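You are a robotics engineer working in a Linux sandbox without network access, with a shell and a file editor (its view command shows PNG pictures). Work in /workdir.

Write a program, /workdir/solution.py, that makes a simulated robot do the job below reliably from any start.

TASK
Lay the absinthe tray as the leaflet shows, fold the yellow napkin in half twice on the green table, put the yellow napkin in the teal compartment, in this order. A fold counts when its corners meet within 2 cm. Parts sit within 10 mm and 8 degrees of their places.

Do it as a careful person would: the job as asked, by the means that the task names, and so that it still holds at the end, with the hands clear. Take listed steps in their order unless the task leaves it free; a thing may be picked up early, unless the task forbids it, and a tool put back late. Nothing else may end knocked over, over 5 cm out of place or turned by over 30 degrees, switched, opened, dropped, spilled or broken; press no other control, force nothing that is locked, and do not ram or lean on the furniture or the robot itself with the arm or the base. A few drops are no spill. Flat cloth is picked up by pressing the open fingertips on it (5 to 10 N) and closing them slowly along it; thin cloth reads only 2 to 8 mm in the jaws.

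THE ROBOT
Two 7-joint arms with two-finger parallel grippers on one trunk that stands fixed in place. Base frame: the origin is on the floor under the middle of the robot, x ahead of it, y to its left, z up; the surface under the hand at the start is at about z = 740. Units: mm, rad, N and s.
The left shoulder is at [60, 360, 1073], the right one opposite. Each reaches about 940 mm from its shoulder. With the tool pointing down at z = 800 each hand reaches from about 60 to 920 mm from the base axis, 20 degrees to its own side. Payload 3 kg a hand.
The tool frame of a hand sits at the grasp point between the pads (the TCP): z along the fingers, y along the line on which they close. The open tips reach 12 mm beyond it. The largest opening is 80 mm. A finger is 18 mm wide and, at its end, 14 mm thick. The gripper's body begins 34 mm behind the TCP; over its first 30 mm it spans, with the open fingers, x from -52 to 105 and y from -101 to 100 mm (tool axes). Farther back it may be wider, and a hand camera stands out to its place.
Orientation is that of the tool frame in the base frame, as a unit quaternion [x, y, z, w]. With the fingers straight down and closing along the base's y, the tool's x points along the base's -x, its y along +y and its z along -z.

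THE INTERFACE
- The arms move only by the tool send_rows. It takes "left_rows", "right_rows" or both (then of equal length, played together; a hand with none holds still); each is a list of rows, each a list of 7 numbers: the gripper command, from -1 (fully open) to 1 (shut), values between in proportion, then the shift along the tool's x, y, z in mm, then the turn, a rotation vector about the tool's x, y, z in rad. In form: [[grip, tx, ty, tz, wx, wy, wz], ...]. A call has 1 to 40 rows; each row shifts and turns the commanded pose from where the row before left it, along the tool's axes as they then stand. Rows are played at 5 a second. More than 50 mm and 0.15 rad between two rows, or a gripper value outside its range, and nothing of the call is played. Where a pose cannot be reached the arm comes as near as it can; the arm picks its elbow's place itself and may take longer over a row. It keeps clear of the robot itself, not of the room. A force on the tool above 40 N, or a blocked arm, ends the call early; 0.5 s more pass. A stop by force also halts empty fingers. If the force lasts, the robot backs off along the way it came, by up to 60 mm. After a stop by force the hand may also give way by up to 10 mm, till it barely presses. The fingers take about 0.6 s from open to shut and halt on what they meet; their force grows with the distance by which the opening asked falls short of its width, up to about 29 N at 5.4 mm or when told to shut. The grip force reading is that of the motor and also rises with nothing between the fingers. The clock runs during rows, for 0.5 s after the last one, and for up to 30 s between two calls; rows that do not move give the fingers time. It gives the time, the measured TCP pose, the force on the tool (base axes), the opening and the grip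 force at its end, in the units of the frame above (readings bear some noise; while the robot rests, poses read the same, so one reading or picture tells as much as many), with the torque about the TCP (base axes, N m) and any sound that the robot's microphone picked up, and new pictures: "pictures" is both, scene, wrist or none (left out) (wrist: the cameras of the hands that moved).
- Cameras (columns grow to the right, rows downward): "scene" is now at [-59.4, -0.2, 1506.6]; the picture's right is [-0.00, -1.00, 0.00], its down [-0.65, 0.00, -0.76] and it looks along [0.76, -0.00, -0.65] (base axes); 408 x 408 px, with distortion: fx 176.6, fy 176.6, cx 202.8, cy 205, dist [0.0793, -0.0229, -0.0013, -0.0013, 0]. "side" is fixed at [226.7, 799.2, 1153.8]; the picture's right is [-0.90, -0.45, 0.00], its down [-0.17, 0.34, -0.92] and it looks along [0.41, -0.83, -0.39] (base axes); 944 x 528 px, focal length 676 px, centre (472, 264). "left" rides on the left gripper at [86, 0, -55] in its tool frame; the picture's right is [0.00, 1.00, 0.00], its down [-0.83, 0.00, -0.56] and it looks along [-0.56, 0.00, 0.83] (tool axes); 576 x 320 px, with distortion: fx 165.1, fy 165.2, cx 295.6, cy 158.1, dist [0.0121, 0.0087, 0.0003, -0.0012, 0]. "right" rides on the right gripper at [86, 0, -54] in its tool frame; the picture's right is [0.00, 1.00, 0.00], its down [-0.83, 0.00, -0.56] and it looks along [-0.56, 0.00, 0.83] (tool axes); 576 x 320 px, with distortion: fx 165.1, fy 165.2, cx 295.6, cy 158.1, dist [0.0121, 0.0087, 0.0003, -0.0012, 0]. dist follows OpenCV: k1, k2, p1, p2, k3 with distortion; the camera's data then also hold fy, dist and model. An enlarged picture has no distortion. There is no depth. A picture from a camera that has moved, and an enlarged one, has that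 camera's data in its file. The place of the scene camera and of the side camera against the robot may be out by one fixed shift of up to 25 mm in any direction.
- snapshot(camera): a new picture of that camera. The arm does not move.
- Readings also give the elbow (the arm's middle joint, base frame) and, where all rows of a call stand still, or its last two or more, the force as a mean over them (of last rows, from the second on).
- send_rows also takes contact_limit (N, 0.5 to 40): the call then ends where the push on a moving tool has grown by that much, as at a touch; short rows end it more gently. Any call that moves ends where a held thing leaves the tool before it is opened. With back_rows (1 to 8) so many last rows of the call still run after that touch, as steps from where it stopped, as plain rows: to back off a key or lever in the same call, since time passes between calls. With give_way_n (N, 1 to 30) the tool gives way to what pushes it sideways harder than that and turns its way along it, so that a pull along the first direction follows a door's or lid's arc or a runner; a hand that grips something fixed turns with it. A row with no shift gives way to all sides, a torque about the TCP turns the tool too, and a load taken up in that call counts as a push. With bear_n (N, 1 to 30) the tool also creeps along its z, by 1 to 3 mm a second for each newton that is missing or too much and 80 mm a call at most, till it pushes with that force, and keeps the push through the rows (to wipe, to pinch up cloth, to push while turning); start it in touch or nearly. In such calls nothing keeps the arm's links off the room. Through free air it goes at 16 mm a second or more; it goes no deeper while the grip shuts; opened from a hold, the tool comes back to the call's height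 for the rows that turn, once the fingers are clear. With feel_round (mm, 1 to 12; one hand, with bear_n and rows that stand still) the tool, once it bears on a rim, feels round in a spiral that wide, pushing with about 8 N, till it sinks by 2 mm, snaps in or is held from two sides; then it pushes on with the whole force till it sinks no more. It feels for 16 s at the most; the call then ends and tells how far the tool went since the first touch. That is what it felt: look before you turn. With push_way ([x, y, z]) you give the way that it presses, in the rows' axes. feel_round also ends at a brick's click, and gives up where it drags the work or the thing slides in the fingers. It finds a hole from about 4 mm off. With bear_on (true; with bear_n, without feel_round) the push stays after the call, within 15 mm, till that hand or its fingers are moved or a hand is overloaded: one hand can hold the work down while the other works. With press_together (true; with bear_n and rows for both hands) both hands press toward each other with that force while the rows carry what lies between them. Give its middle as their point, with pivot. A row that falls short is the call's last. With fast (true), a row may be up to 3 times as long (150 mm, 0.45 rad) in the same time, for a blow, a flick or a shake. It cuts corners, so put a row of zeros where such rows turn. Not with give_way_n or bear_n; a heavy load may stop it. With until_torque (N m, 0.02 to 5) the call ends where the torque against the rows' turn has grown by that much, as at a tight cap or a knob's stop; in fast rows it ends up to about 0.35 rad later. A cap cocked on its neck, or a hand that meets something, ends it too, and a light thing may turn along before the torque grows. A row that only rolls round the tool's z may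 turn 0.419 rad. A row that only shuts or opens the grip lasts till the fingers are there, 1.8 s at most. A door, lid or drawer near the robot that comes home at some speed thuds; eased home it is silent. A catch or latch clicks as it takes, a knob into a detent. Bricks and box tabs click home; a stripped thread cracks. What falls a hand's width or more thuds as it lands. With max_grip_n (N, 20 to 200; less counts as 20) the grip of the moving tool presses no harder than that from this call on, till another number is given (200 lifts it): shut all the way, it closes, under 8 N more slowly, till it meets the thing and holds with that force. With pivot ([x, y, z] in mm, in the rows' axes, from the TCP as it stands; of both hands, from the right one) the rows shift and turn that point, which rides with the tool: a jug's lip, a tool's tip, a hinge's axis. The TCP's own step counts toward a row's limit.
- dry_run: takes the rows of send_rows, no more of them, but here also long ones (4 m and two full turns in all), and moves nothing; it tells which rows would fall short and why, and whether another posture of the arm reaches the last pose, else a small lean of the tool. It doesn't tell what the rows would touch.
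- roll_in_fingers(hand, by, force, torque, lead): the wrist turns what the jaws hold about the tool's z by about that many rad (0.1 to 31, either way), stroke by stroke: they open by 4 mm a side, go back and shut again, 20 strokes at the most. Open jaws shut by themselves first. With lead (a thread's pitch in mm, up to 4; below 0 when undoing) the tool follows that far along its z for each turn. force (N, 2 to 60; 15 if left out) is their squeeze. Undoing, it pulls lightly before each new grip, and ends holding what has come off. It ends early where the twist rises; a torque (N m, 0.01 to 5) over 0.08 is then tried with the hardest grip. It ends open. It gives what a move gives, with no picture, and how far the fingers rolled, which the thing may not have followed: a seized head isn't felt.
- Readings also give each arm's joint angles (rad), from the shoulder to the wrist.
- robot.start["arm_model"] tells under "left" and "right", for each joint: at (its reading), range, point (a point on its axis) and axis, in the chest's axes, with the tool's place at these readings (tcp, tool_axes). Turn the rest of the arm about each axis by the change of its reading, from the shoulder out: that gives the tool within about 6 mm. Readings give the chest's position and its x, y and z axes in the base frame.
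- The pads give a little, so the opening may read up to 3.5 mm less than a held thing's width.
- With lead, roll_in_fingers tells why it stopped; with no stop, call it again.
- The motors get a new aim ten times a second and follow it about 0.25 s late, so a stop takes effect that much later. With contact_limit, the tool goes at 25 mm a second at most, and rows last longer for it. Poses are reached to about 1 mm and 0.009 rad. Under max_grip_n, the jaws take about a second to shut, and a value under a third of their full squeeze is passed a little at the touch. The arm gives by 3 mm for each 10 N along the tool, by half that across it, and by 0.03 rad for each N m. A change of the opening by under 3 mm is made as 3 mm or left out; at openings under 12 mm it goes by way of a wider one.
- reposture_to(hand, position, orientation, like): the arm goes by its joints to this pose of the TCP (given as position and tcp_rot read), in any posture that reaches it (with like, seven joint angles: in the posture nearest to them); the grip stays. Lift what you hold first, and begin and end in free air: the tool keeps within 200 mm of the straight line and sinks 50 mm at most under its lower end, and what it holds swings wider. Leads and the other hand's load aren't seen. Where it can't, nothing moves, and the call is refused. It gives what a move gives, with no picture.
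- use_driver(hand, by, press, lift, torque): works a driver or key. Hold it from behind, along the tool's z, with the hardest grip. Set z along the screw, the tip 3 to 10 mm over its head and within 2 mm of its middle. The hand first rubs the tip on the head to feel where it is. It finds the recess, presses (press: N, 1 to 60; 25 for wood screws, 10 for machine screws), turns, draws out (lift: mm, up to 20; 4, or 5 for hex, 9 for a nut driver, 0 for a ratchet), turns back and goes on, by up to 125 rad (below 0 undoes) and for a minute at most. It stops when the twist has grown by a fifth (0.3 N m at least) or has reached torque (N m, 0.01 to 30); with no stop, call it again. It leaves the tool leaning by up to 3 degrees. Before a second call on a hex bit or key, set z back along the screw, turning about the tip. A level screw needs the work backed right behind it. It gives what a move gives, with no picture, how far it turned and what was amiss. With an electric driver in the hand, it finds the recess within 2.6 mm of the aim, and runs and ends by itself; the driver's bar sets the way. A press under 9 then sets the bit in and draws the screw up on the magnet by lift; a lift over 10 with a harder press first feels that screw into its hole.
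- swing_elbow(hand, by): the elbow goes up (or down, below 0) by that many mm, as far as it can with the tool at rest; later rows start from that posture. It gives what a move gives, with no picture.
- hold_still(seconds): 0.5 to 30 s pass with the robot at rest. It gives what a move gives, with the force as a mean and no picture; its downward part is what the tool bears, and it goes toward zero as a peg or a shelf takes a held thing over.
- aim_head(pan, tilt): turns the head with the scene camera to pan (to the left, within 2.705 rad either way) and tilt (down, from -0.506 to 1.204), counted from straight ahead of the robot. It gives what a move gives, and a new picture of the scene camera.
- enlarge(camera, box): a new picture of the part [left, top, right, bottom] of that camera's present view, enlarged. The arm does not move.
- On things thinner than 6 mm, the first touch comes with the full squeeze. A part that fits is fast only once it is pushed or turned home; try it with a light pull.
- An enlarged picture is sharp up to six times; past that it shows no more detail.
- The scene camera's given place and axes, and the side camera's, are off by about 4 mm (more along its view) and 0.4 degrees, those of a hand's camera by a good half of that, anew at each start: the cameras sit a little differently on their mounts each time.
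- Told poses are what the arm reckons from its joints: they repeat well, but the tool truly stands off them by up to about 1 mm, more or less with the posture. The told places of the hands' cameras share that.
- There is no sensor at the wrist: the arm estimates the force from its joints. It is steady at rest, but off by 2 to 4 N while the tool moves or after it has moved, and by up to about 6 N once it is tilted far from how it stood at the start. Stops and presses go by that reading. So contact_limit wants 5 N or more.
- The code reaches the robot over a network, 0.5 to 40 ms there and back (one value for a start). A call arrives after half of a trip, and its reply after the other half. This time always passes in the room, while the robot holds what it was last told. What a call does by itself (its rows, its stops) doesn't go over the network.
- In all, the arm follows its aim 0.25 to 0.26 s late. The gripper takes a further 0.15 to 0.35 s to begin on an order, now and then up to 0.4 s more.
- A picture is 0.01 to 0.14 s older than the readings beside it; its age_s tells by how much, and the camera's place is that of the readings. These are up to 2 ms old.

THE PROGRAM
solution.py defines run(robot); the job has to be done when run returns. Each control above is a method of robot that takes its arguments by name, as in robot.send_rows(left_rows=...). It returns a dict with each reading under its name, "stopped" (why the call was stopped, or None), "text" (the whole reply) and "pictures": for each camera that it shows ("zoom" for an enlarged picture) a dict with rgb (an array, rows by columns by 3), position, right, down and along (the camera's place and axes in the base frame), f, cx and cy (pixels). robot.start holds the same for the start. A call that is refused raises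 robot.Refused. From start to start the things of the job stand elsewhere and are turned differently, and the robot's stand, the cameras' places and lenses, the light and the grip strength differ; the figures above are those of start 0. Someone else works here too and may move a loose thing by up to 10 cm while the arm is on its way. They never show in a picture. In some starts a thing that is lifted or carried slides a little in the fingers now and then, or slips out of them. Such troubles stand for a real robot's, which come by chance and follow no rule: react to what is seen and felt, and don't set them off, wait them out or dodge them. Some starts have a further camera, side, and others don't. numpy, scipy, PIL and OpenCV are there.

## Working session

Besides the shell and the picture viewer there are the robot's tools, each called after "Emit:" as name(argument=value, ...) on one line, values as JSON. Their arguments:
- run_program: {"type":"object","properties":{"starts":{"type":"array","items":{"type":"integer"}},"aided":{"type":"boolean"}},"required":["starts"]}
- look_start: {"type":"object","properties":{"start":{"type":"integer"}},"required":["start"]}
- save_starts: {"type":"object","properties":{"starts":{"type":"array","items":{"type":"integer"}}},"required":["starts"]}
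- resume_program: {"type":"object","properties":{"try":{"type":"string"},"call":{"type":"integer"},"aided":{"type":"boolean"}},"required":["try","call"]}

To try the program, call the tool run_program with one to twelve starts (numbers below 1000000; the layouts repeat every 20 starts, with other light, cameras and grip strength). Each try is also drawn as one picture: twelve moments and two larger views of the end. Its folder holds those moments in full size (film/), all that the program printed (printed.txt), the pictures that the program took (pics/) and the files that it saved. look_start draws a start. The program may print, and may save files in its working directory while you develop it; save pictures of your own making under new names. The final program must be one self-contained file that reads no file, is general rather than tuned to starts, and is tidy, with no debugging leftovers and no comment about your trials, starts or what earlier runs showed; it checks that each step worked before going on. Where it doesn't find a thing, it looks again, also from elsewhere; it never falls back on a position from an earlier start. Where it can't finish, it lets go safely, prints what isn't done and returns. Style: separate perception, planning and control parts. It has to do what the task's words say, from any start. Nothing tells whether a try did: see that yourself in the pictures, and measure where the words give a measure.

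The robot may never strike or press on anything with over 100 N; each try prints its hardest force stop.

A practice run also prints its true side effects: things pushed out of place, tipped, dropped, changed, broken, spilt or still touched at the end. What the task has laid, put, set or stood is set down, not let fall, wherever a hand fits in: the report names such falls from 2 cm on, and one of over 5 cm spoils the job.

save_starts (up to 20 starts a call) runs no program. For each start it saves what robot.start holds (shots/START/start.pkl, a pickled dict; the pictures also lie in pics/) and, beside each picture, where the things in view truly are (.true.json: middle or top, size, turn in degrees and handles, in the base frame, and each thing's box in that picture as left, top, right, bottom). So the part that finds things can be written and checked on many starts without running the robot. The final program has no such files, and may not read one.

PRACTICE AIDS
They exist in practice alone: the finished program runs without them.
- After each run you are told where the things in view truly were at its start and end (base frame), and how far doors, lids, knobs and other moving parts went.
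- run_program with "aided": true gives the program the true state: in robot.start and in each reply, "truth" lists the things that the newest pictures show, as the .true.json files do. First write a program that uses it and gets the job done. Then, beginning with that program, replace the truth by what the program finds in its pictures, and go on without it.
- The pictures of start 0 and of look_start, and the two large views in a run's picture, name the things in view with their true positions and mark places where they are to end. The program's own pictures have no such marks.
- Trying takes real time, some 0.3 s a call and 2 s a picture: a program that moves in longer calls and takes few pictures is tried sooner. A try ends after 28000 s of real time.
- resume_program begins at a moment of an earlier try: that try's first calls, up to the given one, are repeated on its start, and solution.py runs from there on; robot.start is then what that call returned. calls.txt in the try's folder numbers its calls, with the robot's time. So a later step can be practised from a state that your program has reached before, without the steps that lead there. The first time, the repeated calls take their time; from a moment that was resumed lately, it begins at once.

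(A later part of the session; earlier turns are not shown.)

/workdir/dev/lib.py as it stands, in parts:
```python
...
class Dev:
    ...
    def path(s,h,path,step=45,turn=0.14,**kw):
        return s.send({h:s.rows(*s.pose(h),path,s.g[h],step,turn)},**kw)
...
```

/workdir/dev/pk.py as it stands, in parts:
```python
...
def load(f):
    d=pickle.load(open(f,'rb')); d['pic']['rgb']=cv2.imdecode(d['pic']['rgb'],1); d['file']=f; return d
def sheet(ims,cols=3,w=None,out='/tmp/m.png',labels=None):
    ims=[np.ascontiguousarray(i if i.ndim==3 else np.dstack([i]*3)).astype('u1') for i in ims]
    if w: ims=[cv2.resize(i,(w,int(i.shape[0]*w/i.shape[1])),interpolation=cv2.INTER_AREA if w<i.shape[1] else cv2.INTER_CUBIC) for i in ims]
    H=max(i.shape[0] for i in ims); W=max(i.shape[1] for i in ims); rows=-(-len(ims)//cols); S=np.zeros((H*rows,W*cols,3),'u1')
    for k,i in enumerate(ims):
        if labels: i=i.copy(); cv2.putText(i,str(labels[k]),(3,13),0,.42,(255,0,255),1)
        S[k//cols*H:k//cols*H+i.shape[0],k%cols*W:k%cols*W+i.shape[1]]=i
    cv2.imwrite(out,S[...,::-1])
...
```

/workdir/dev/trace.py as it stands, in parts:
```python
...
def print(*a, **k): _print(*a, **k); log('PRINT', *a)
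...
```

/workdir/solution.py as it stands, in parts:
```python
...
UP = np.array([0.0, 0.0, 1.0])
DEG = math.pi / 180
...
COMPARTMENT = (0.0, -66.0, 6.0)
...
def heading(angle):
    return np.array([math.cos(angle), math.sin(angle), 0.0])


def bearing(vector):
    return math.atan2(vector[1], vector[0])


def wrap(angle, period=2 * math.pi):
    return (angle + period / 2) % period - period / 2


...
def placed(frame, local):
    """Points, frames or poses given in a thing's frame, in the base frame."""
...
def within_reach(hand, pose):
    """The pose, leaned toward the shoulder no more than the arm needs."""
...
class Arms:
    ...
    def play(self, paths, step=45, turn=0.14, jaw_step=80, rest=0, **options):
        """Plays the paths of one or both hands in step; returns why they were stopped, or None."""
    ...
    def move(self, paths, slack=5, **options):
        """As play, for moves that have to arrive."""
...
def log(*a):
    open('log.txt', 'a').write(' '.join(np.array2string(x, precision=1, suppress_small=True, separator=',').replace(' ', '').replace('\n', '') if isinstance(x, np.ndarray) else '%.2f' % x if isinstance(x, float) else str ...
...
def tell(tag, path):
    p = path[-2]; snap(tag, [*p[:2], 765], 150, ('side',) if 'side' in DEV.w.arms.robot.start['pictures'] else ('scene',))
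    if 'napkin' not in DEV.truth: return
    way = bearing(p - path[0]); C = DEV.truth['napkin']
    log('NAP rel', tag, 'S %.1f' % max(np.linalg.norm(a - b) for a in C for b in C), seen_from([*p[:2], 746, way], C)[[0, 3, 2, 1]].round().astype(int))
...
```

```bash
cd /workdir; grep -vE 'rec ' runs/081_start758/log.txt | head -60 | cut -c1-240; echo ======; grep -vE 'rec ' runs/081_start755/log.txt | sed -n 25,75p | cut -c1-240
```

```text
VARIANT 0 #0
  see tray 1 10 fit 0.72 err [-0.9,0.8,0.,0.5] moved 2 #15
PLAN carafe right cost 2.1 spot None yaw 75 pitch 20 rel roll 0 spin 195 cpu 0.4 #15
  see carafe 1 35 fit 0.71 err [0.,0.5,0.,-0.] moved 2 #18
  see carafe 1 35 fit 0.63 err [0.3,0.5,0.,-0.] moved 0 #20
  stays tray best 0.63 [2.1,0.9,0.,-0.3] open 27.10 #26
  STOP right stopped in row 8 (right hand): the force on the tool changed by as muc [-0.3,-0.,2.9] [556.5,-524.7,840.9,0.6,0.3,0.] [-0.5,0.3,0.2,2.4,0.8,0.3,-1.6] [] #28
  STOP right stopped in row 2 (right hand): the force on the tool changed by as muc [0.2,0.4,2.8] [557.,-524.3,840.8,0.6,0.3,0.] [-0.5,0.3,0.2,2.4,0.8,0.3,-1.6] [] #29
  see carafe 1 14 fit 0.52 err [0.2,0.7,0.,-0.] moved 2 #33
LAID carafe misfit 0.42 true [1.2,-1.6,0.,0.] t 65.80 #33
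PLAN saucer right cost 5.0 spot None yaw 90 pitch 0 rel roll 36 spin 120 cpu 0.4 #33
  see saucer 1 35 fit 0.98 err [-0.4,0.7,0.,0.] moved 1 #37
  see saucer 1 35 fit 0.84 err [-0.5,0.2,0.,0.] moved 0 #39
  STOP right stopped in row 4 (right hand): the force on the tool changed by as muc [-0.1,-0.1,1.5] [385.9,247.1,762.6,1.6,0.,0.4] [1.1,0.8,-0.,1.7,-0.7,0.5,0.1] [] #41
  stays tray best 0.44 [-1.6,0.2,0.,0.6] open 3.00 #46
  see saucer 1 14 fit 0.92 err [0.1,-0.,0.,-0.] moved 7 #52
  see saucer 2 14 fit 0.95 err [0.4,0.2,0.,-0.] moved 7 #54
  see saucer 3 14 fit 0.95 err [0.2,0.3,0.,-0.] moved 7 #56
OFF saucer misfit 1.32 true [5.2,2.9,0.,0.] t 113.40 #56
PLAN saucer right cost 4.9 spot None yaw 108 pitch 0 rel roll -36 spin 195 cpu 0.2 #56
  see saucer 1 35 fit 0.92 err [0.4,1.1,0.,-0.] moved 1 #59
  see saucer 1 35 fit 0.79 err [0.7,0.6,0.,-0.] moved 1 #61
  STOP right stopped in row 2 (right hand): the force on the tool changed by as muc [0.9,0.3,15.8] [700.7,-483.3,782.9,1.9,-0.,-0.4] [-0.2,0.9,0.,1.4,-0.2,1.2,-1.9] [] #63
  STOP right stopped in row 3 (right hand): the force on the tool changed by as muc [1.1,0.4,15.6] [700.9,-483.2,782.7,1.9,-0.,-0.4] [-0.2,0.9,0.,1.4,-0.2,1.2,-1.9] [] #64
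PRINT Looking again: the fingers met something over the saucer #64
  see table 8 12 fit 0.73 err [-0.6,0.,0.,0.] moved 3 #78
  see leaflet 8 12 fit 0.78 err [0.7,-2.7,0.,0.1] moved 1 #78
  see tray 8 12 fit 0.83 err [1.7,-3.5,0.,-0.4] moved 5 #78
  see rest 8 12 fit 0.78 err [0.1,-2.3,0.,-0.1] moved 0 #78
  see saucer 8 12 fit 0.68 err [0.8,-1.3,0.,-0.] moved 2 #78
  see spoon 8 12 fit 0.66 err [-0.3,-1.9,0.,-0.4] moved 0 #78
  see cube 8 12 fit 0.51 err [-0.4,-2.4,-1.,-1.1] moved 0 #78
  see glass 8 12 fit 0.39 err [0.3,-2.3,0.,0.] moved 0 #78
PLAN saucer right cost 4.3 spot None yaw 108 pitch 0 rel roll -36 spin 195 cpu 0.2 #78
  see saucer 1 35 fit 0.91 err [0.2,0.8,0.,-0.] moved 1 #82
  see saucer 1 35 fit 0.77 err [1.,0.8,0.,-0.] moved 1 #84
  STOP right stopped in row 3 (right hand): the force on the tool changed by as muc [0.2,-0.3,15.8] [700.2,-483.7,782.9,1.9,0.,-0.4] [-0.3,0.9,0.1,1.4,-0.3,1.2,-1.9] [] #86
  STOP right stopped in row 3 (right hand): the force on the tool changed by as muc [0.6,-0.1,15.7] [700.6,-483.5,782.8,1.9,0.,-0.4] [-0.3,0.9,0.1,1.4,-0.3,1.2,-1.9] [] #87
PRINT Looking again: the fingers met something over the saucer #87
  see table 8 12 fit 0.77 err [-1.9,0.,0.,0.] moved 12 #101
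  see leaflet 8 12 fit 0.74 err [1.6,-2.2,0.,0.1] moved 1 #101
  see tray 8 12 fit 0.82 err [2.2,-3.3,0.,-0.6] moved 5 #101
  see rest 8 12 fit 0.79 err [0.3,-2.9,0.,0.] moved 1 #101
  see saucer 8 12 fit 0.65 err [1.4,-1.9,0.,-0.] moved 3 #101
  see spoon 8 12 fit 0.70 err [-0.1,-2.,0.,-0.8] moved 0 #101
  see cube 8 12 fit 0.53 err [0.3,-2.6,-1.,-0.8] moved 1 #101
  see glass 8 12 fit 0.38 err [1.3,-2.2,0.,0.] moved 1 #101
PLAN saucer right cost 3.9 spot None yaw 108 pitch 0 rel roll -36 spin 195 cpu 0.2 #101
  see saucer 1 35 fit 0.92 err [0.5,1.,0.,-0.] moved 0 #106
  see saucer 1 35 fit 0.79 err [0.9,0.9,0.,-0.] moved 0 #108
  STOP right stopped in row 3 (right hand): the force on the tool changed by as muc [0.2,0.1,15.8] [700.2,-483.2,782.9,1.9,-0.,-0.4] [-0.1,0.9,-0.,1.4,-0.2,1.2,-1.9] [] #110
  STOP right stopped in row 3 (right hand): the force on the tool changed by as muc [0.5,0.2,15.6] [700.5,-483.1,782.7,1.9,-0.,-0.4] [-0.1,0.9,-0.,1.4,-0.2,1.2,-1.9] [] #111
PRINT Looking again: the fingers met something over the saucer #111
  see table 8 12 fit 0.74 err [-0.9,0.,0.,0.] moved 12 #125
  see leaflet 8 12 fit 0.76 err [0.8,-2.6,0.,0.] moved 1 #125
  see tray 8 12 fit 0.83 err [1.6,-2.9,0.,-0.6] moved 4 #125
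  see rest 8 12 fit 0.80 err [0.5,-2.1,0.,-0.1] moved 0 #125
  see saucer 8 12 fit 0.66 err [0.6,-1.5,0.,-0.] moved 2 #125
  see spoon 8 12 fit 0.68 err [0.8,-1.5,0.,-0.5] moved 1 #125
  see cube 8 12 fit 0.50 err [-0.3,-2.,-1.,-1.1] moved 0 #125
======
  see glass 8 12 fit 0.39 err [-0.4,1.,0.,-0.] moved 0 #75
PLAN saucer right cost 5.6 spot None yaw 105 pitch 0 rel roll 29 spin 180 cpu 0.3 #75
  see saucer 1 35 fit 0.96 err [0.3,1.3,0.,-0.] moved 2 #80
  see saucer 1 35 fit 0.83 err [0.3,0.9,0.,-0.] moved 0 #82
  STOP right stopped in row 4 (right hand): the force on the tool changed by as muc [-0.4,-0.4,1.4] [501.2,210.9,762.5,1.8,0.,0.4] [1.1,0.9,-0.2,1.7,-0.4,0.3,-0.5] [] #84
  stays tray best 0.39 [-0.9,0.3,0.,0.5] open 2.80 #88
  see saucer 1 14 fit 0.92 err [0.6,0.4,0.,-0.] moved 2 #94
LAID saucer misfit 0.46 true [0.2,-2.7,0.,0.] t 183.40 #94
PLAN glass right cost 0.6 spot None yaw 45 pitch 10 rel roll 0 spin 165 cpu 0.3 #94
  see glass 1 35 fit 0.43 err [0.7,0.7,0.,-0.] moved 1 #96
  see glass 1 35 fit 0.38 err [-0.3,0.2,0.,-0.] moved 1 #98
  stays saucer best 0.79 [0.4,0.5,0.,-0.] open 72.00 #104
  see glass 1 14 fit 0.45 err [0.9,0.1,0.,-0.] moved 3 #110
LAID glass misfit 0.53 true [-1.9,-3.4,0.,0.] t 216.00 #110
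PLAN spoon left cost 1.9 spot [664.5,0.,741.,0.] yaw -165 pitch 0 rel roll 0 spin 0 cpu 2.7 #110
  see spoon 1 35 fit 0.78 err [-0.9,0.7,0.,1.] moved 2 #114
  see spoon 1 35 fit 0.69 err [-0.1,1.5,0.,0.8] moved 1 #116
PLAN spoon right cost 2.7 spot None yaw -180 pitch 10 rel roll 0 spin 0 cpu 0.3 #126
  see spoon 1 35 fit 0.81 err [0.4,-0.2,0.,0.4] moved 1 #130
  see spoon 1 35 fit 0.79 err [0.9,0.1,0.,0.2] moved 1 #132
  stays glass best 0.16 [40.,106.9,0.,-0.] open 8.40 #138
  MISS spoon 1 14 fit 0.32 err [6.,1.1,0.,4.7] moved 9 #144
  see spoon 2 14 fit 0.47 err [0.4,0.6,0.,0.2] moved 12 #146
  see spoon 3 14 fit 0.47 err [0.1,0.6,0.,0.2] moved 12 #148
OFF spoon misfit 2.45 true [11.4,-1.,0.,0.] t 292.30 #148
PLAN spoon right cost 0.9 spot None yaw 46 pitch 10 rel roll 0 spin 0 cpu 0.0 #148
  MISS spoon 1 12 fit 0.32 err [14.1,-2.1,0.,11.8] moved 14 #150
PRINT Looking again: the spoon is not where it was #150
  see table 8 12 fit 0.82 err [-8.9,0.,0.,0.] moved 2 #164
  see leaflet 8 12 fit 0.74 err [1.5,0.3,0.,0.2] moved 0 #164
  see tray 8 12 fit 0.69 err [3.5,-1.5,0.,-0.3] moved 4 #164
  see rest 8 12 fit 0.89 err [-3.4,-0.1,0.,0.5] moved 0 #164
  see spoon 8 12 fit 0.50 err [-0.2,-1.,0.,0.8] moved 2 #164
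  see cube 8 12 fit 0.42 err [0.4,0.7,-1.,-2.1] moved 0 #164
PLAN spoon right cost 0.9 spot None yaw 46 pitch 10 rel roll 0 spin 0 cpu 0.0 #164
  see spoon 1 12 fit 0.32 err [14.3,-2.1,0.,11.5] moved 14 #168
PLAN spoon right cost 2.1 spot None yaw 58 pitch 20 rel roll 0 spin 0 cpu 0.0 #168
  see spoon 1 12 fit 0.38 err [1.1,1.6,0.,0.3] moved 14 #170
PLAN spoon right cost 0.9 spot None yaw 46 pitch 10 rel roll 0 spin 0 cpu 0.0 #170
  see spoon 1 12 fit 0.32 err [14.1,-2.,0.,11.7] moved 14 #172
PLAN spoon right cost 2.1 spot None yaw 58 pitch 20 rel roll 0 spin 0 cpu 0.0 #172
  see spoon 1 12 fit 0.38 err [0.8,1.5,0.,0.2] moved 14 #174
PLAN spoon right cost 0.9 spot None yaw 46 pitch 10 rel roll 0 spin 0 cpu 0.0 #174
  see spoon 1 12 fit 0.31 err [14.2,-2.2,0.,11.6] moved 14 #176
PLAN spoon right cost 2.1 spot None yaw 58 pitch 20 rel roll 0 spin 0 cpu 0.0 #176
  see spoon 1 12 fit 0.38 err [0.7,1.4,0.,0.3] moved 14 #178
PLAN spoon right cost 0.9 spot None yaw 46 pitch 10 rel roll 0 spin 0 cpu 0.0 #178
  see spoon 1 12 fit 0.31 err [14.1,-1.9,0.,11.9] moved 14 #180
PLAN spoon right cost 2.1 spot None yaw 58 pitch 20 rel roll 0 spin 0 cpu 0.0 #180
  see spoon 1 12 fit 0.37 err [0.6,1.6,0.,0.2] moved 14 #182
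PLAN spoon right cost 0.9 spot None yaw 46 pitch 10 rel roll 0 spin 0 cpu 0.0 #182
```

```bash
cd /workdir; cp solution.py dev/base081.py; for s in 743 750 753; do grep -hE 'NAP (rel|end|strip|folded)' runs/081_start$s/log.txt | cut -c1-150; echo; done; grep -vE '  (rec|see) ' runs/081_start751/log.txt | sed -n '/LAID cube/,$p' | head -40 | cut -c1-250; ls runs/081_start751/v | tail -50 | xargs; cat dev/pk.py
```

```text
NAP strip 0.49 y -24 [[1,0],[-6,-8],[-303,-10],[-302,-8]] hang 28 #269
NAP folded S 11.9 [[-2,5],[8,0],[-3,-4],[-2,0]] way -136 B [[12,-3],[7,-12],[3,-1],[7,-2]] #294
NAP folded S 13.6 [[-1,5],[8,0],[-4,-5],[-2,0]] way -4 B  #302
NAP folded S 13.6 [[-2,4],[8,0],[-4,-5],[-3,0]] way -15 B  #317
NAP folded S 13.6 [[-2,4],[8,0],[-4,-5],[-3,0]] way -14 B  #323
NAP folded S 13.8 [[-2,4],[8,0],[-4,-5],[-3,0]] way -17 B  #338
NAP rel way 135 yaw -73 lean [0.,16.] #348
NAP rel a S 19.0 [[6,1,57],[3,-2,43],[5,6,60],[6,1,57]] #350
NAP rel c S 11.4 [[51,4,1],[42,3,1],[44,13,4],[47,6,2]] #353
NAP end S 11.4 [[-2,5],[5,0],[-2,-6],[-1,2]] True centre [-8.4,-10.7,4.] t 671.30 #355

NAP strip 0.50 y -4 [[2,1],[-6,-6],[-304,-8],[-301,-5]] hang 20 #315
NAP folded S 10.6 [[-1,6],[6,-2],[-2,-4],[-4,-1]] way -137 B [[6,0],[-2,-7],[-4,0],[-1,3]] #343
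NAP folded S 10.4 [[-1,6],[6,-1],[-2,-4],[-3,-1]] way -3 B  #353
NAP folded S 10.3 [[-1,6],[6,-1],[-2,-4],[-3,-1]] way -12 B  #367
NAP folded S 10.3 [[-1,6],[6,-1],[-2,-4],[-3,-1]] way -13 B  #372
NAP folded S 10.4 [[-1,6],[7,-1],[-2,-4],[-3,-1]] way -15 B  #388
NAP rel way 135 yaw -75 lean [0.,16.] #401
NAP rel a S 21.3 [[6,-6,52],[2,-4,39],[2,7,57],[3,7,57]] #403
NAP rel c S 14.4 [[44,7,1],[31,5,1],[34,18,4],[41,16,2]] #406
NAP end S 14.4 [[-1,7],[9,0],[-2,-7],[-5,-1]] True centre [-5.6,-14.1,4.] t 804.60 #408

NAP strip 0.50 y -5 [[1,1],[-8,-6],[-306,-9],[-302,-5]] hang 26 #586
NAP folded S 13.1 [[-1,6],[9,-1],[-3,-5],[-4,0]] way -137 B [[8,-1],[1,-11],[-3,1],[2,2]] #611
NAP folded S 13.6 [[0,6],[9,0],[-4,-6],[-4,0]] way -4 B  #621
NAP folded S 13.4 [[0,6],[8,-1],[-4,-5],[-4,-1]] way -6 B  #637
NAP rel way 135 yaw -84 lean [0.,0.] #648
NAP rel a S 13.6 [[2,-2,54],[3,-2,41],[1,4,53],[2,2,53]] #650
NAP rel c S 14.5 [[56,2,2],[44,3,1],[44,10,4],[48,6,3]] #653
NAP end S 14.5 [[-4,8],[4,-1],[0,-6],[-1,-1]] True centre [-10.,-4.9,3.] t 1073.80 #655

LAID cube misfit 0.17 true [0.5,-1.4,0.,-1.] t 357.10 #177
NAP edge err -23.69 #183
NAP sides err [[1.3,0.7],[0.1,0.7],[-3.2,-1.6],[-1.2,-1.8]] #187
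LANE F 446.31 [572.3,-20.] later 0.9 cpu 0.6 #187
  STOP left None [-0.8,0.5,-4.2] [654.8,87.6,778.6,-1.6,0.,0.] [0.2,0.8,0.2,1.8,-0.3,0.6,-1.] [] #192
  STOP right None [-1.3,-0.3,-5.1] [665.3,-174.2,778.4,1.6,0.,-0.] [0.2,0.7,0.1,1.9,-0.2,0.6,-1.2] [] #192
NAP pinch 2.40 2.40 #192
NAP strip 0.44 y 34 [[-1,3],[-12,-3],[-284,-13],[-293,-4]] hang 39 #203
NAP edge err -20.72 #208
NAP clamp False 80.10 80.10 lean 13 F [0.5,2.3,0.9] #214
NAP strip 0.43 y 35 [[1,1],[-11,-4],[-281,-13],[-293,-7]] hang 40 #218
NAP edge err -15.05 #224
NAP clamp False 80.10 80.10 lean 13 F [-0.3,2.2,-0.7] #230
NAP strip 0.43 y 35 [[0,2],[-9,-5],[-276,-13],[-280,-9]] hang 33 #235
NAP edge err -0.01 #240
NAP clamp True 2.40 2.40 lean 27 F [2.,0.4,11.] #245
  STOP right None [-1.7,-1.3,-4.2] [459.7,-36.7,770.6,1.6,-0.,0.5] [0.9,0.5,-0.2,2.3,-1.6,0.2,0.7] [] #246
NAP B [-51.9,26.5] 2.3 [[1,-1],[-2,-14]] #250
  REFUSED reposture right [616.7,-11.4,939.9,1.6,-0.,-0.2] #255
PRINT Looking again: the napkin is not seen lying folded twice #260
PRINT Looking again: the napkin is not seen lying folded twice #278
PRINT Looking again: the napkin is not seen lying folded twice #295
PRINT Looking again: the napkin is not seen lying folded twice #313
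PRINT Looking again: the napkin is not seen lying folded twice #330
PRINT Looking again: the napkin is not seen lying folded twice #348
PRINT Not done: putting the napkin in the teal compartment (given up after 6 tries) #362
067_survey.pkl 068_survey.pkl 069_survey.pkl 070_survey.pkl 071_survey.pkl 072_lying.pkl 073_survey.pkl 074_survey.pkl 075_survey.pkl 076_survey.pkl 077_survey.pkl 078_survey.pkl 079_survey.pkl 080_survey.pkl 081_lying.pkl 082_survey.pkl 083_survey.pkl 084_survey.pkl 085_survey.pkl 086_survey.pkl 087_survey.pkl 088_survey.pkl 089_survey.pkl 090_lying.pkl 091_survey.pkl 092_survey.pkl 093_survey.pkl 094_survey.pkl 095_survey.pkl 096_survey.pkl 097_survey.pkl 098_survey.pkl 099_lying.pkl 100_survey.pkl 101_survey.pkl 102_survey.pkl 103_survey.pkl 104_survey.pkl 105_survey.pkl 106_survey.pkl 107_survey.pkl 108_lying.pkl 109_survey.pkl 110_survey.pkl 111_survey.pkl 112_survey.pkl 113_survey.pkl 114_survey.pkl 115_survey.pkl 116_survey.pkl
import pickle,glob,cv2,numpy as np
def load(f):
    d=pickle.load(open(f,'rb')); d['pic']['rgb']=cv2.imdecode(d['pic']['rgb'],1); d['file']=f; return d
def sheet(ims,cols=3,w=None,out='/tmp/m.png',labels=None):
    ims=[np.ascontiguousarray(i if i.ndim==3 else np.dstack([i]*3)).astype('u1') for i in ims]
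    if w: ims=[cv2.resize(i,(w,int(i.shape[0]*w/i.shape[1])),interpolation=cv2.INTER_AREA if w<i.shape[1] else cv2.INTER_CUBIC) for i in ims]
    H=max(i.shape[0] for i in ims); W=max(i.shape[1] for i in ims); rows=-(-len(ims)//cols); S=np.zeros((H*rows,W*cols,3),'u1')
    for k,i in enumerate(ims):
        if labels: i=i.copy(); cv2.putText(i,str(labels[k]),(3,13),0,.42,(255,0,255),1)
        S[k//cols*H:k//cols*H+i.shape[0],k%cols*W:k%cols*W+i.shape[1]]=i
    cv2.imwrite(out,S[...,::-1])
if __name__=='__main__':
    import sys
    fs=[f for p in sys.argv[3:] for f in sorted(glob.glob(p))]
    sheet([load(f)['pic']['rgb'] for f in fs],int(sys.argv[1]),int(sys.argv[2]),labels=[f.split('start')[-1].replace('/v/',' ')[:-4] for f in fs])
```

```bash
cd /workdir; grep -vE '  (rec|see) ' runs/081_start746/log.txt | sed -n '/LAID cube/,$p' | head -40 | cut -c1-250; grep -h 'NAP pinch\|LANE' runs/081*/log.txt; ls runs/081_start746/v | tail -30 | xargs
```

```text
LAID cube misfit 0.12 true [-2.2,-1.5,0.,1.] t 299.10 #153
NAP edge err -12.92 #156
NAP sides err [[3.,-1.3],[0.2,0.6],[-3.5,0.9],[-0.1,-1.3]] #160
LANE F 457.08 [583.1,0.] later 1.1 cpu 0.7 #160
  STOP right None [-0.5,-0.8,-6.2] [690.3,-32.8,777.4,1.6,0.,-0.] [0.3,0.9,0.2,1.5,-0.2,0.8,-1.] [] #165
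NAP pinch 2.10 2.10 #165
NAP strip 0.48 y 55 [[0,0],[-8,-8],[-304,-11],[-301,-5]] hang 37 #178
NAP edge err -0.23 #183
NAP clamp True 3.80 2.60 lean 27 F [0.7,0.7,6.] #188
NAP B [-18.2,15.5] 1.7 [[2,0],[-2,-12]] #193
  STOP left None [1.2,-1.9,4.2] [656.5,136.7,764.,-1.5,0.,0.2] [-0.2,1.,0.6,1.6,-0.6,0.9,-0.9] [] #194
  STOP left None [-1.3,1.4,-6.1] [655.5,137.3,819.7,-1.5,-0.,0.2] [-0.3,0.9,0.7,1.7,-0.6,1.,-0.9] [] #196
  STOP right None [-1.4,-0.9,-6.8] [661.8,9.2,819.6,1.6,-0.,-0.2] [0.2,0.9,0.4,1.3,-0.3,1.1,-1.] [] #196
  REFUSED reposture right [662.5,9.6,939.5,1.6,-0.,-0.2] #198
NAP folded S 26.4 [[-6,4],[5,0],[4,-10],[-3,6]] way -133 B [[15,-2],[10,-13],[0,-11],[16,-5]] #203
NAP folded S 26.8 [[-6,4],[6,1],[3,-11],[-2,7]] way -1 B  #212
NAP tips S 26.8 [[-6,4],[6,1],[3,-11],[-2,7]] seen 6.0 n 3 x-F 108 #216
NAP push hand [805.3,164.5] true tip 584.00 seen [578.,181.7] expected [586.,169.2] #216
NAP tips S 26.3 [[-6,4],[5,0],[3,-11],[-2,7]] seen 6.5 n 3 x-F -27 #218
NAP push hand [633.9,168.] true tip 449.00 seen [442.8,151.7] expected [433.8,172.7] #218
NAP tips S 27.8 [[-6,4],[6,0],[2,-11],[-2,7]] seen 3.6 n 2 x-F -46 #220
NAP push hand [615.7,168.8] true tip 432.00 seen [423.8,147.6] expected [433.8,139.6] #220
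NAP edge err -1.99 #227
NAP folded S 28.4 [[-6,4],[6,0],[3,-11],[-2,7]] way 12 B  #228
NAP over S 28.4 [[-6,4],[6,0],[3,-11],[-2,7]] hang 36 y 135 #229
NAP clamp True 6.00 lean 27 F [-0.8,-0.8,3.2] #233
NAP diagonal 10.8 off 0.3 #233
NAP hanging centre in hand [31.4,-1.9,-71.2] corners [-2.1,2.6,14.8] lean [16.6,11.] #237
NAP hanging centre in hand [32.2,-2.5,-71.2] corners [-2.1,2.6,14.8] lean [16.6,11.] #238
NAP rel way 45 yaw -102 lean [0.,0.] #238
NAP rel a S 13.7 [[0,-2,70],[-2,-8,59],[-1,0,69],[-1,-4,72]] #240
NAP rel c S 27.2 [[62,-7,1],[53,-13,1],[43,-3,20],[57,-6,2]] #243
NAP end S 27.2 [[-5,6],[4,3],[3,-11],[-3,2]] True centre [18.3,-6.1,3.] t 499.90 #245
NAP lies centre [8.6,-17.2,3.] corners [104.3,-8.4,6.] way 138 #245
LANE F 416.48 [542.5,-20.] later 0.2 cpu 0.7 #114
NAP pinch 2.30 2.30 #119
LANE F 369.93 [495.9,-80.] later 0.9 cpu 0.6 #252
NAP pinch 2.30 2.30 #257
LANE F 457.08 [583.1,0.] later 1.1 cpu 0.7 #160
NAP pinch 2.10 2.10 #165
LANE F 470.31 [596.3,-20.] later 1.7 cpu 0.6 #163
NAP pinch 2.20 2.20 #168
LANE F 277.88 [403.9,-60.] later 2.8 cpu 0.5 #296
NAP pinch 2.10 2.10 #301
LANE F 446.31 [572.3,-20.] later 0.9 cpu 0.6 #187
NAP pinch 2.40 2.40 #192
LANE F 371.02 [497.,-60.] later 0.2 cpu 0.6 #571
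NAP pinch 2.00 2.00 #576
LANE F 269.75 [395.8,-60.] later 1.1 cpu 0.6 #112
NAP pinch 2.30 2.30 #117
LANE F 420.22 [546.2,20.] later 0.6 cpu 0.7 #192
NAP pinch 2.30 2.30 #197
036_find_spoon.pkl 037_hover_glass.pkl 038_find_spoon.pkl 039_find_cube.pkl 040_find_cube.pkl 041_hover_spoon.pkl 042_find_cube.pkl 043_lying.pkl 044_edge.pkl 045_side.pkl 046_side.pkl 047_lying.pkl 048_corner.pkl 049_corner.pkl 050_edge.pkl 051_corner.pkl 052_corner.pkl 053_lying.pkl 054_lying.pkl 055_tips.pkl 056_tips.pkl 057_tips.pkl 058_edge.pkl 059_lying.pkl 060_corner.pkl 061_hang.pkl 062_hang.pkl 063_a.pkl 064_c.pkl 065_end.pkl
```

```bash
cd /workdir; grep -H 'edge err\|rec table' runs/081*/log.txt | sed 's/runs.081_start//; s/.log.txt//' | awk '{printf "%s ", $0; if (NR%2==0) print ""}' | sed 's/ cpu [0-9.]*//g; s/rec table fit//g; s/,0.,0.,0.//g' | grep -v '^75[28]' | cut -c1-120 | grep edge; python3 dev/pk.py 3 480 'runs/081_start751/v/*edge*' 'runs/081_start746/v/*edge*' 'runs/081_start750/v/*edge*'
```

```text
742:   0.71 err [-6.4,-0.,0.,0.] #12 742:NAP edge err -3.52 #109 
742:NAP edge err -0.58 #135 742:NAP edge err -0.57 #178 
742:NAP edge err -0.56 #199 743:   0.91 err [-2.4] #12 
743:NAP edge err -0.07 #247 743:NAP edge err -1.15 #274 
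743:NAP edge err -0.62 #316 743:NAP edge err -0.72 #337 
746:NAP edge err -12.92 #156 746:NAP edge err -0.23 #183 
746:NAP edge err -1.99 #227 748:   0.95 err [-8.2] #12 
748:NAP edge err 0.31 #158 748:NAP edge err -0.06 #184 
748:NAP edge err -1.04 #228 750:   0.92 err [-1.6] #12 
750:NAP edge err 7.88 #292 750:NAP edge err -0.19 #321 
750:NAP edge err -0.15 #366 750:NAP edge err -0.18 #387 
751:NAP edge err -23.69 #183 751:NAP edge err -20.72 #208 
751:NAP edge err -15.05 #224 751:NAP edge err -0.01 #240 
753:   0.92 err [-3.] #465 753:NAP edge err 1.02 #565 
753:NAP edge err -0.51 #591 753:NAP edge err -2.12 #636 
756:NAP edge err -0.25 #108 756:NAP edge err -1.49 #136 
756:NAP edge err -0.01 #180 756:NAP edge err 0.03 #205 
757:   0.91 err [-3.3,-0.,0.,0.] #139 757:NAP edge err 0.27 #179 
757:NAP edge err 0.22 #188 757:NAP edge err -1.12 #215 
757:NAP edge err -1.11 #257 757:NAP edge err -1.03 #276 
```

View /tmp/m.png

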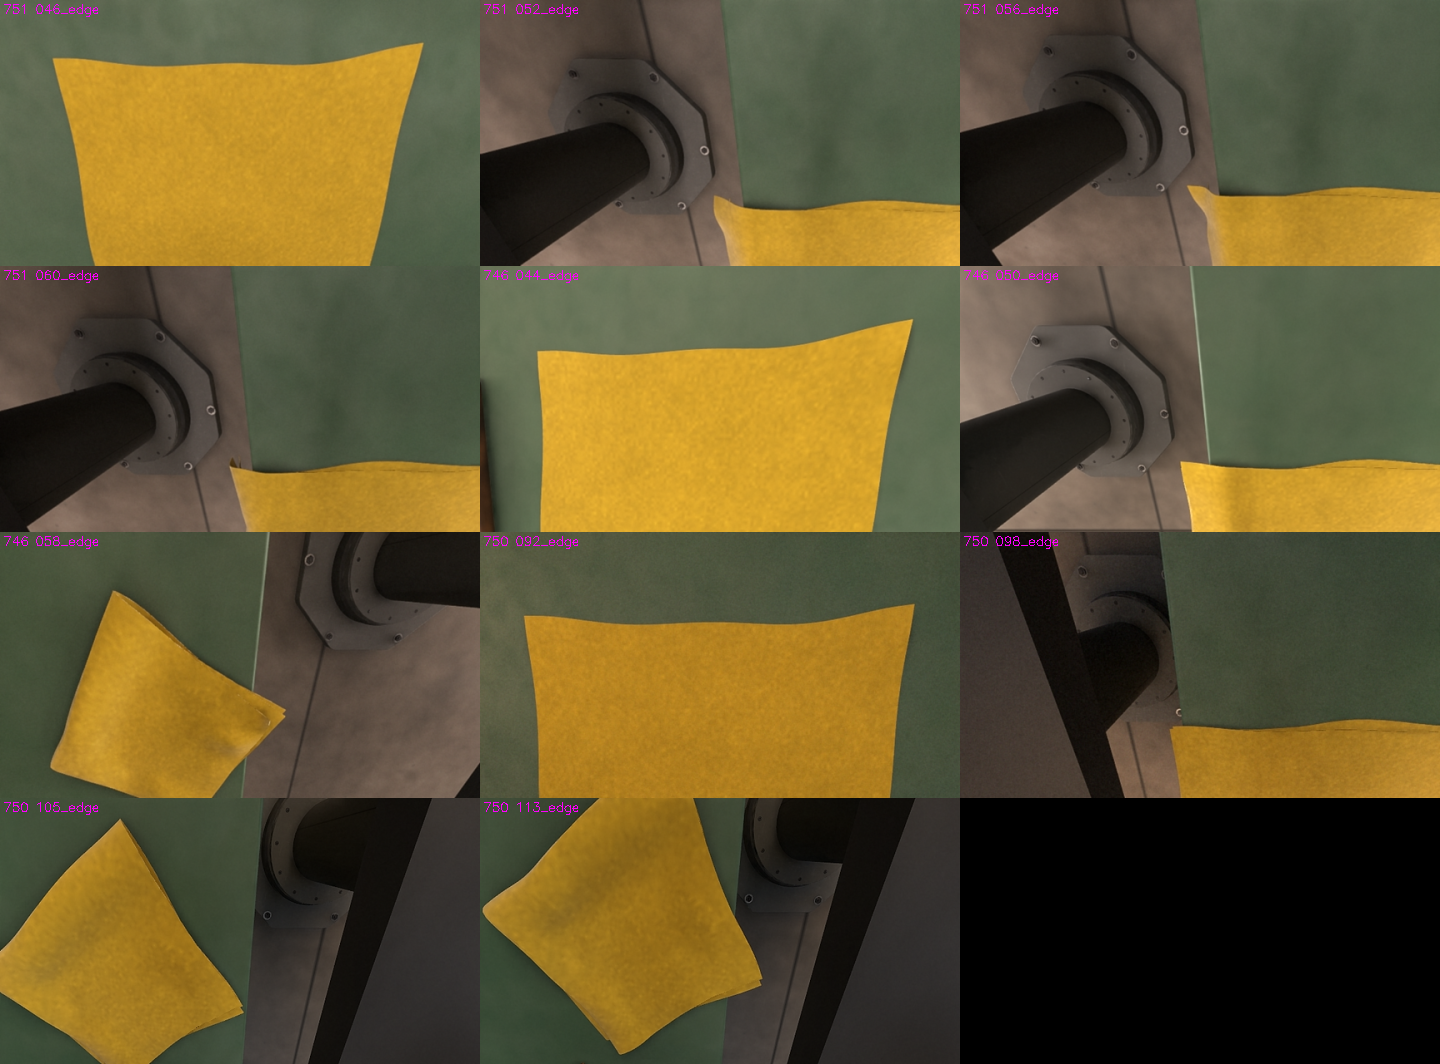

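```bash
cd /workdir; grep -H 'NAP rel way' runs/081*/log.txt; cat > dev/rel.sh <<'E'
#!/bin/bash
# usage: rel.sh RUN 'python expr for params'
cd /workdir; r=runs/$1; n=$(grep 'NAP rel way' $r/log.txt | sed 's/.*#//'); v=$(grep VARIANT $r/log.txt | awk '{print $2}')
cat dev/base081.py dev/rel.py > solution.py; echo "REPLAY = ('/workdir/$r', $n); V0 = $v; PAR = dict($2)" >> solution.py; echo $n
E
cat > dev/rel.py <<'E'

def variant(tag): return V0
def lay(self, path):
    arms, P = self.arms, PAR; way = bearing(path[-2] - path[0]); face = 1 if wrap(path[0][3] - way) < 0 else -1
    end = np.array([*placed(self.scene['tray'], COMPARTMENT) + P.get('at', 52) * heading(way) + UP * 12, way]); yaw = path[0][3] - way; lean = P.get('lean', 0) * face * DEG
    at = lambda x, z, k=1: within_reach('right', placed(end, (x, 0, z, yaw, 0, k * lean)))
    z, z2, dx = P.get('z', 9), P.get('z2', 8), P.get('dx', 32)
    arms.move({'right': [at(-185, 192, 0), at(-140, 152, .3), at(-50, 53 + z, .7), at(0, z)]}, step=15, slack=10, rest=1); ref = [at(-185, 0), at(0, z), 0]; tell('a', ref)
    arms.play({'right': [np.append(at(0, z), P.get('open', 14))]}, rest=3); tell('b', ref)
    arms.play({'right': [at(dx, z2)]}, step=P.get('step', 6), rest=1); tell('s', ref)
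    arms.play({'right': [at(dx, 70)]}, step=10); tell('c', ref)
E
bash dev/rel.sh 081_start742 "at=45"; ls runs/081_start742; tail -5 runs/081_start742/calls.txt
```

```text
runs/081_start742/log.txt:NAP rel way 135 yaw 96 lean [0.,0.] #211
runs/081_start743/log.txt:NAP rel way 135 yaw -73 lean [0.,16.] #348
runs/081_start746/log.txt:NAP rel way 45 yaw -102 lean [0.,0.] #238
runs/081_start748/log.txt:NAP rel way 135 yaw 96 lean [0.,0.] #243
runs/081_start750/log.txt:NAP rel way 135 yaw -75 lean [0.,16.] #401
runs/081_start753/log.txt:NAP rel way 135 yaw -84 lean [0.,0.] #648
runs/081_start756/log.txt:NAP rel way 45 yaw 71 lean [0.,0.] #217
runs/081_start757/log.txt:NAP rel way 45 yaw -105 lean [0.,16.] #287
211
calls.txt
film
film.png
log.txt
pics
printed.txt
solution.py
tape.pkl
v
213 444.6 s send_rows
214 446.4 s send_rows
215 446.4 s enlarge
216 449.8 s send_rows
217 449.8 s enlarge
```

```bash
cd /workdir; head -3 runs/081_start742/calls.txt; tail -14 runs/081_start742/calls.txt; tail -9 runs/081_start742/log.txt | cut -c1-100; ls /workdir/runs | tail -30 | xargs
```

```text
1 1.0 s send_rows
2 2.9 s send_rows
3 2.9 s enlarge
204 426.1 s send_rows
205 431.4 s send_rows
206 435.7 s send_rows
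207 437.0 s reposture_to
208 438.1 s send_rows
209 438.1 s enlarge
210 438.1 s enlarge
211 443.1 s send_rows
212 443.1 s enlarge
213 444.6 s send_rows
214 446.4 s send_rows
215 446.4 s enlarge
216 449.8 s send_rows
217 449.8 s enlarge
NAP clamp True 6.10 lean 27 F [0.1,-0.2,2.7] #205
NAP diagonal 6.0 off -0.3 #205
NAP hanging centre in hand [6.2,0.2,-87.2] corners [1.4,-0.,7.5] lean [-0.3,-0.3] #210
NAP hanging centre in hand [6.7,-0.6,-87.2] corners [1.4,-0.,7.5] lean [-0.3,-0.3] #211
NAP rel way 135 yaw 96 lean [0.,0.] #211
NAP rel a S 15.1 [[-1,4,51],[-2,8,38],[1,-3,47],[1,-3,48]] #213
NAP rel c S 28.5 [[44,2,2],[25,8,7],[49,-7,1],[46,-4,2]] #216
NAP end S 28.5 [[-3,0],[7,-16],[-2,10],[-1,6]] True centre [-3.9,-7.1,6.] t 449.80 #218
NAP lies centre [-2.2,7.8,6.] corners [90.6,0.3,3.] way -128 #218
078_start641 078_start644 078_start645 078_start659 078_start661 078_start728 079_start664 079_start665 079_start679 079_start681 079_start684 079_start699 080_start684 080_start685 080_start701 080_start704 080_start705 080_start719 081_start742 081_start743 081_start746 081_start748 081_start750 081_start751 081_start752 081_start753 081_start755 081_start756 081_start757 081_start758
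```

Emit:
resume_program(try="runs/081_start742", call=210, aided=true)

```text
start 742: the program ran to its end; ended at 555 s after 64 calls; force stops 0; side effects: none; picture: runs/082_start742/film.png
truly, at the start (base frame, mm): walnut serving tray middle [623.0, -251.0, 751.0], turned 97.0 degrees; corked water carafe middle [813.0, 105.0, 794.0], turned 175.0 degrees; green-rimmed saucer middle [558.0, 295.0, 749.0], turned -115.0 degrees; absinthe glass middle [852.0, 414.0, 803.0], turned -180.0 degrees; slotted spoon middle [596.0, 458.0, 760.0], turned 175.0 degrees; sugar cube middle [695.0, 297.0, 748.0], turned 4.0 degrees; yellow napkin middle [616.0, 54.0, 740.0], its own corners [[453.0, 204.0, 741.0], [466.0, -98.0, 741.0], [770.0, -91.0, 741.0], [756.0, 212.0, 741.0]], 100% lying open; green table top [770.0, 50.0, 740.0], turned -90.0 degrees; teal compartment top [689.0, -243.0, 746.0], turned 97.0 degrees; spoon rest middle [615.0, 456.0, 749.0], turned -95.0 degrees
truly, at the end (base frame, mm): walnut serving tray middle [623.0, -251.0, 751.0], turned 97.0 degrees; corked water carafe middle [515.0, -203.0, 800.0], turned 108.0 degrees; green-rimmed saucer middle [528.0, -303.0, 755.0], turned -49.0 degrees; absinthe glass middle [528.0, -303.0, 814.0], turned 158.0 degrees; slotted spoon middle [531.0, -327.0, 880.0], turned -83.0 degrees; sugar cube middle [528.0, -303.0, 888.0], turned 7.0 degrees; yellow napkin middle [680.0, -223.0, 750.0], its own corners [[605.0, -154.0, 747.0], [607.0, -161.0, 749.0], [606.0, -171.0, 749.0], [615.0, -160.0, 747.0]], 26% lying open; green table top [770.0, 50.0, 740.0], turned -90.0 degrees; teal compartment top [689.0, -243.0, 746.0], turned 97.0 degrees; spoon rest middle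 [615.0, 456.0, 749.0], turned -95.0 degrees; leaflet middle [973.0, 94.0, 873.0], turned -86.0 degrees
Looking again: the napkin is not in sight
```

```bash
cd /workdir; grep -vE '  (rec|see) ' runs/082_start742/log.txt | tail -42 | cut -c1-170
```

```text
NAP folded S 13.4 [[-4,5],[8,-1],[-1,-5],[-3,1]] way 6 B  #185
NAP tips S 13.4 [[-4,5],[8,-1],[-1,-5],[-3,1]] seen 1.5 n 3 x-F -32 #189
NAP push hand [622.2,148.8] true tip 399.00 seen [387.5,101.9] expected [399.5,123.9] #189
NAP tips S 13.4 [[-4,5],[8,-1],[-2,-5],[-2,1]] seen 1.5 n 2 x-F -33 #191
NAP push hand [585.,144.] true tip 398.00 seen [386.4,101.1] expected [383.4,122.1] #191
NAP tips S 13.4 [[-4,5],[8,-1],[-2,-5],[-2,0]] seen 0.0 n 2 x-F -47 #193
NAP push hand [569.6,142.2] true tip 385.00 seen [372.4,100.] expected [383.4,121.4] #193
NAP edge err -0.56 #199
NAP folded S 13.0 [[-4,5],[8,-1],[-2,-5],[-2,0]] way 6 B  #200
NAP over S 13.0 [[-4,5],[8,-1],[-2,-5],[-2,0]] hang 27 y 125 #201
NAP clamp True 6.10 lean 27 F [0.1,-0.2,2.7] #205
NAP diagonal 6.0 off -0.3 #205
NAP hanging centre in hand [6.2,0.2,-87.2] corners [1.4,-0.,7.5] lean [-0.3,-0.3] #210
NAP hanging centre in hand [6.7,-0.6,-87.2] corners [1.4,-0.,7.5] lean [-0.3,-0.3] #211
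NAP rel a S 12.8 [[-118,-431,-5],[-130,-428,-6],[-122,-421,-2],[-120,-427,-4]] #213
NAP rel b S 12.8 [[-118,-431,-5],[-130,-428,-6],[-122,-421,-2],[-120,-427,-4]] #215
NAP rel s S 12.8 [[-118,-431,-5],[-130,-428,-6],[-122,-421,-2],[-120,-427,-4]] #217
NAP rel c S 12.8 [[-118,-431,-5],[-130,-428,-6],[-122,-421,-2],[-120,-427,-4]] #219
PRINT Looking again: the napkin is not in sight #221
NAP folded S 12.8 [[-3,5],[8,-1],[-2,-5],[-2,0]] way 20 B  #238
NAP tips S 12.8 [[-3,5],[8,-1],[-2,-5],[-2,0]] seen 0.7 n 2 x-F -31 #242
NAP push hand [604.1,156.7] true tip 392.00 seen [383.9,59.8] expected [389.9,80.] #242
NAP tips S 12.8 [[-4,5],[8,-1],[-1,-5],[-3,0]] seen 1.3 n 2 x-F -32 #244
NAP push hand [574.3,146.4] true tip 391.00 seen [383.3,59.5] expected [379.3,76.2] #244
NAP tips S 12.8 [[-4,5],[8,-1],[-2,-5],[-3,0]] seen 1.0 n 2 x-F -36 #246
NAP push hand [563.6,142.2] true tip 387.00 seen [379.3,55.2] expected [379.3,76.2] #246
NAP tips S 12.8 [[-4,5],[8,-1],[-2,-5],[-3,0]] seen 2.0 n 2 x-F -40 #248
NAP push hand [557.6,140.] true tip 383.00 seen [375.3,52.8] expected [379.3,73.3] #248
NAP edge err -1.00 #254
NAP folded S 12.8 [[-4,5],[8,-1],[-2,-5],[-3,0]] way 21 B  #255
NAP over S 12.8 [[-4,5],[8,-1],[-2,-5],[-3,0]] hang 34 y 73 #256
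NAP clamp True 3.50 lean 27 F [0.3,0.8,6.9] #260
NAP diagonal 22.4 off -0.5 #260
  STOP right None [1.,2.2,-5.1] [560.4,76.,1003.9,1.6,-0.,-0.] [0.6,0.4,0.2,1.7,-0.1,1.1,-0.8] [] #261
NAP hanging centre in hand [25.2,0.7,-73.6] corners [-0.1,0.1,14.4] lean [-0.2,-0.3] #264
NAP hanging centre in hand [25.2,0.7,-73.6] corners [-0.1,0.1,14.4] lean [-0.2,-0.3] #265
NAP rel a S 15.4 [[-1,0,42],[-3,-8,30],[1,6,36],[1,4,38]] #267
NAP rel b S 18.6 [[4,-3,49],[4,-8,32],[5,8,41],[4,1,46]] #269
NAP rel s S 17.4 [[36,-2,49],[35,-8,33],[36,7,42],[37,1,46]] #271
NAP rel c S 17.1 [[75,-17,1],[64,-19,1],[64,-4,3],[69,-13,3]] #273
NAP end S 17.1 [[-3,8],[7,1],[-3,-9],[-1,1]] True centre [20.8,6.,4.] t 555.30 #275
NAP lies centre [19.,-10.5,4.] corners [113.4,-14.8,2.] way 142 #275
```

```bash
cd /workdir; python3 - <<'E'
import sys,glob,pickle,cv2,numpy as np
sys.path.insert(0,'dev'); from pk import sheet
ims=[];L=[]
for k in (0,2,6,7,10,11,12,16):
    s=pickle.load(open(f'shots/{k}/start.pkl','rb')); ims.append(s['pictures']['scene']['rgb']); L.append(k)
    print(k, s['pictures'].get('side',{}).get('position'))
sheet(ims,4,380,labels=L)
E
python3 - <<'E'
import json,glob
for f in sorted(glob.glob('/workdir/shots/0/pics/*scene*.true.json'))[:1]:
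    for t in json.load(open(f)) if isinstance(json.load(open(f)),list) else json.load(open(f)).get('things',[]):
        if 'table' in t['name'] or 'leaflet' in t['name']: print(t)
E
```

```text
0 [ 226.7  799.2 1153.8]
2 [ 340.5 -824.6 1077.7]
6 [-140.5  875.1 1086.8]
7 [  47.8 -755.2 1306. ]
10 [   18.2 -1036.8  1142.2]
11 [ -11.8  859.9 1078.6]
12 [   79.2 -1410.   1269.4]
16 [  63.4  750.7 1294.2]
{'name': 'green table', 'top': [720.0, 0.0, 740.0], 'size': [1280.0, 700.0], 'yaw': -90.0}
{'name': 'leaflet', 'centre': [916.0, 16.0, 873.0], 'size': [420.0, 193.0, 265.0], 'yaw': -89.0, 'tilt': 0, 'foot_top_z': [740.0, 1005.0], 'box': [164, 156, 230, 204]}
```

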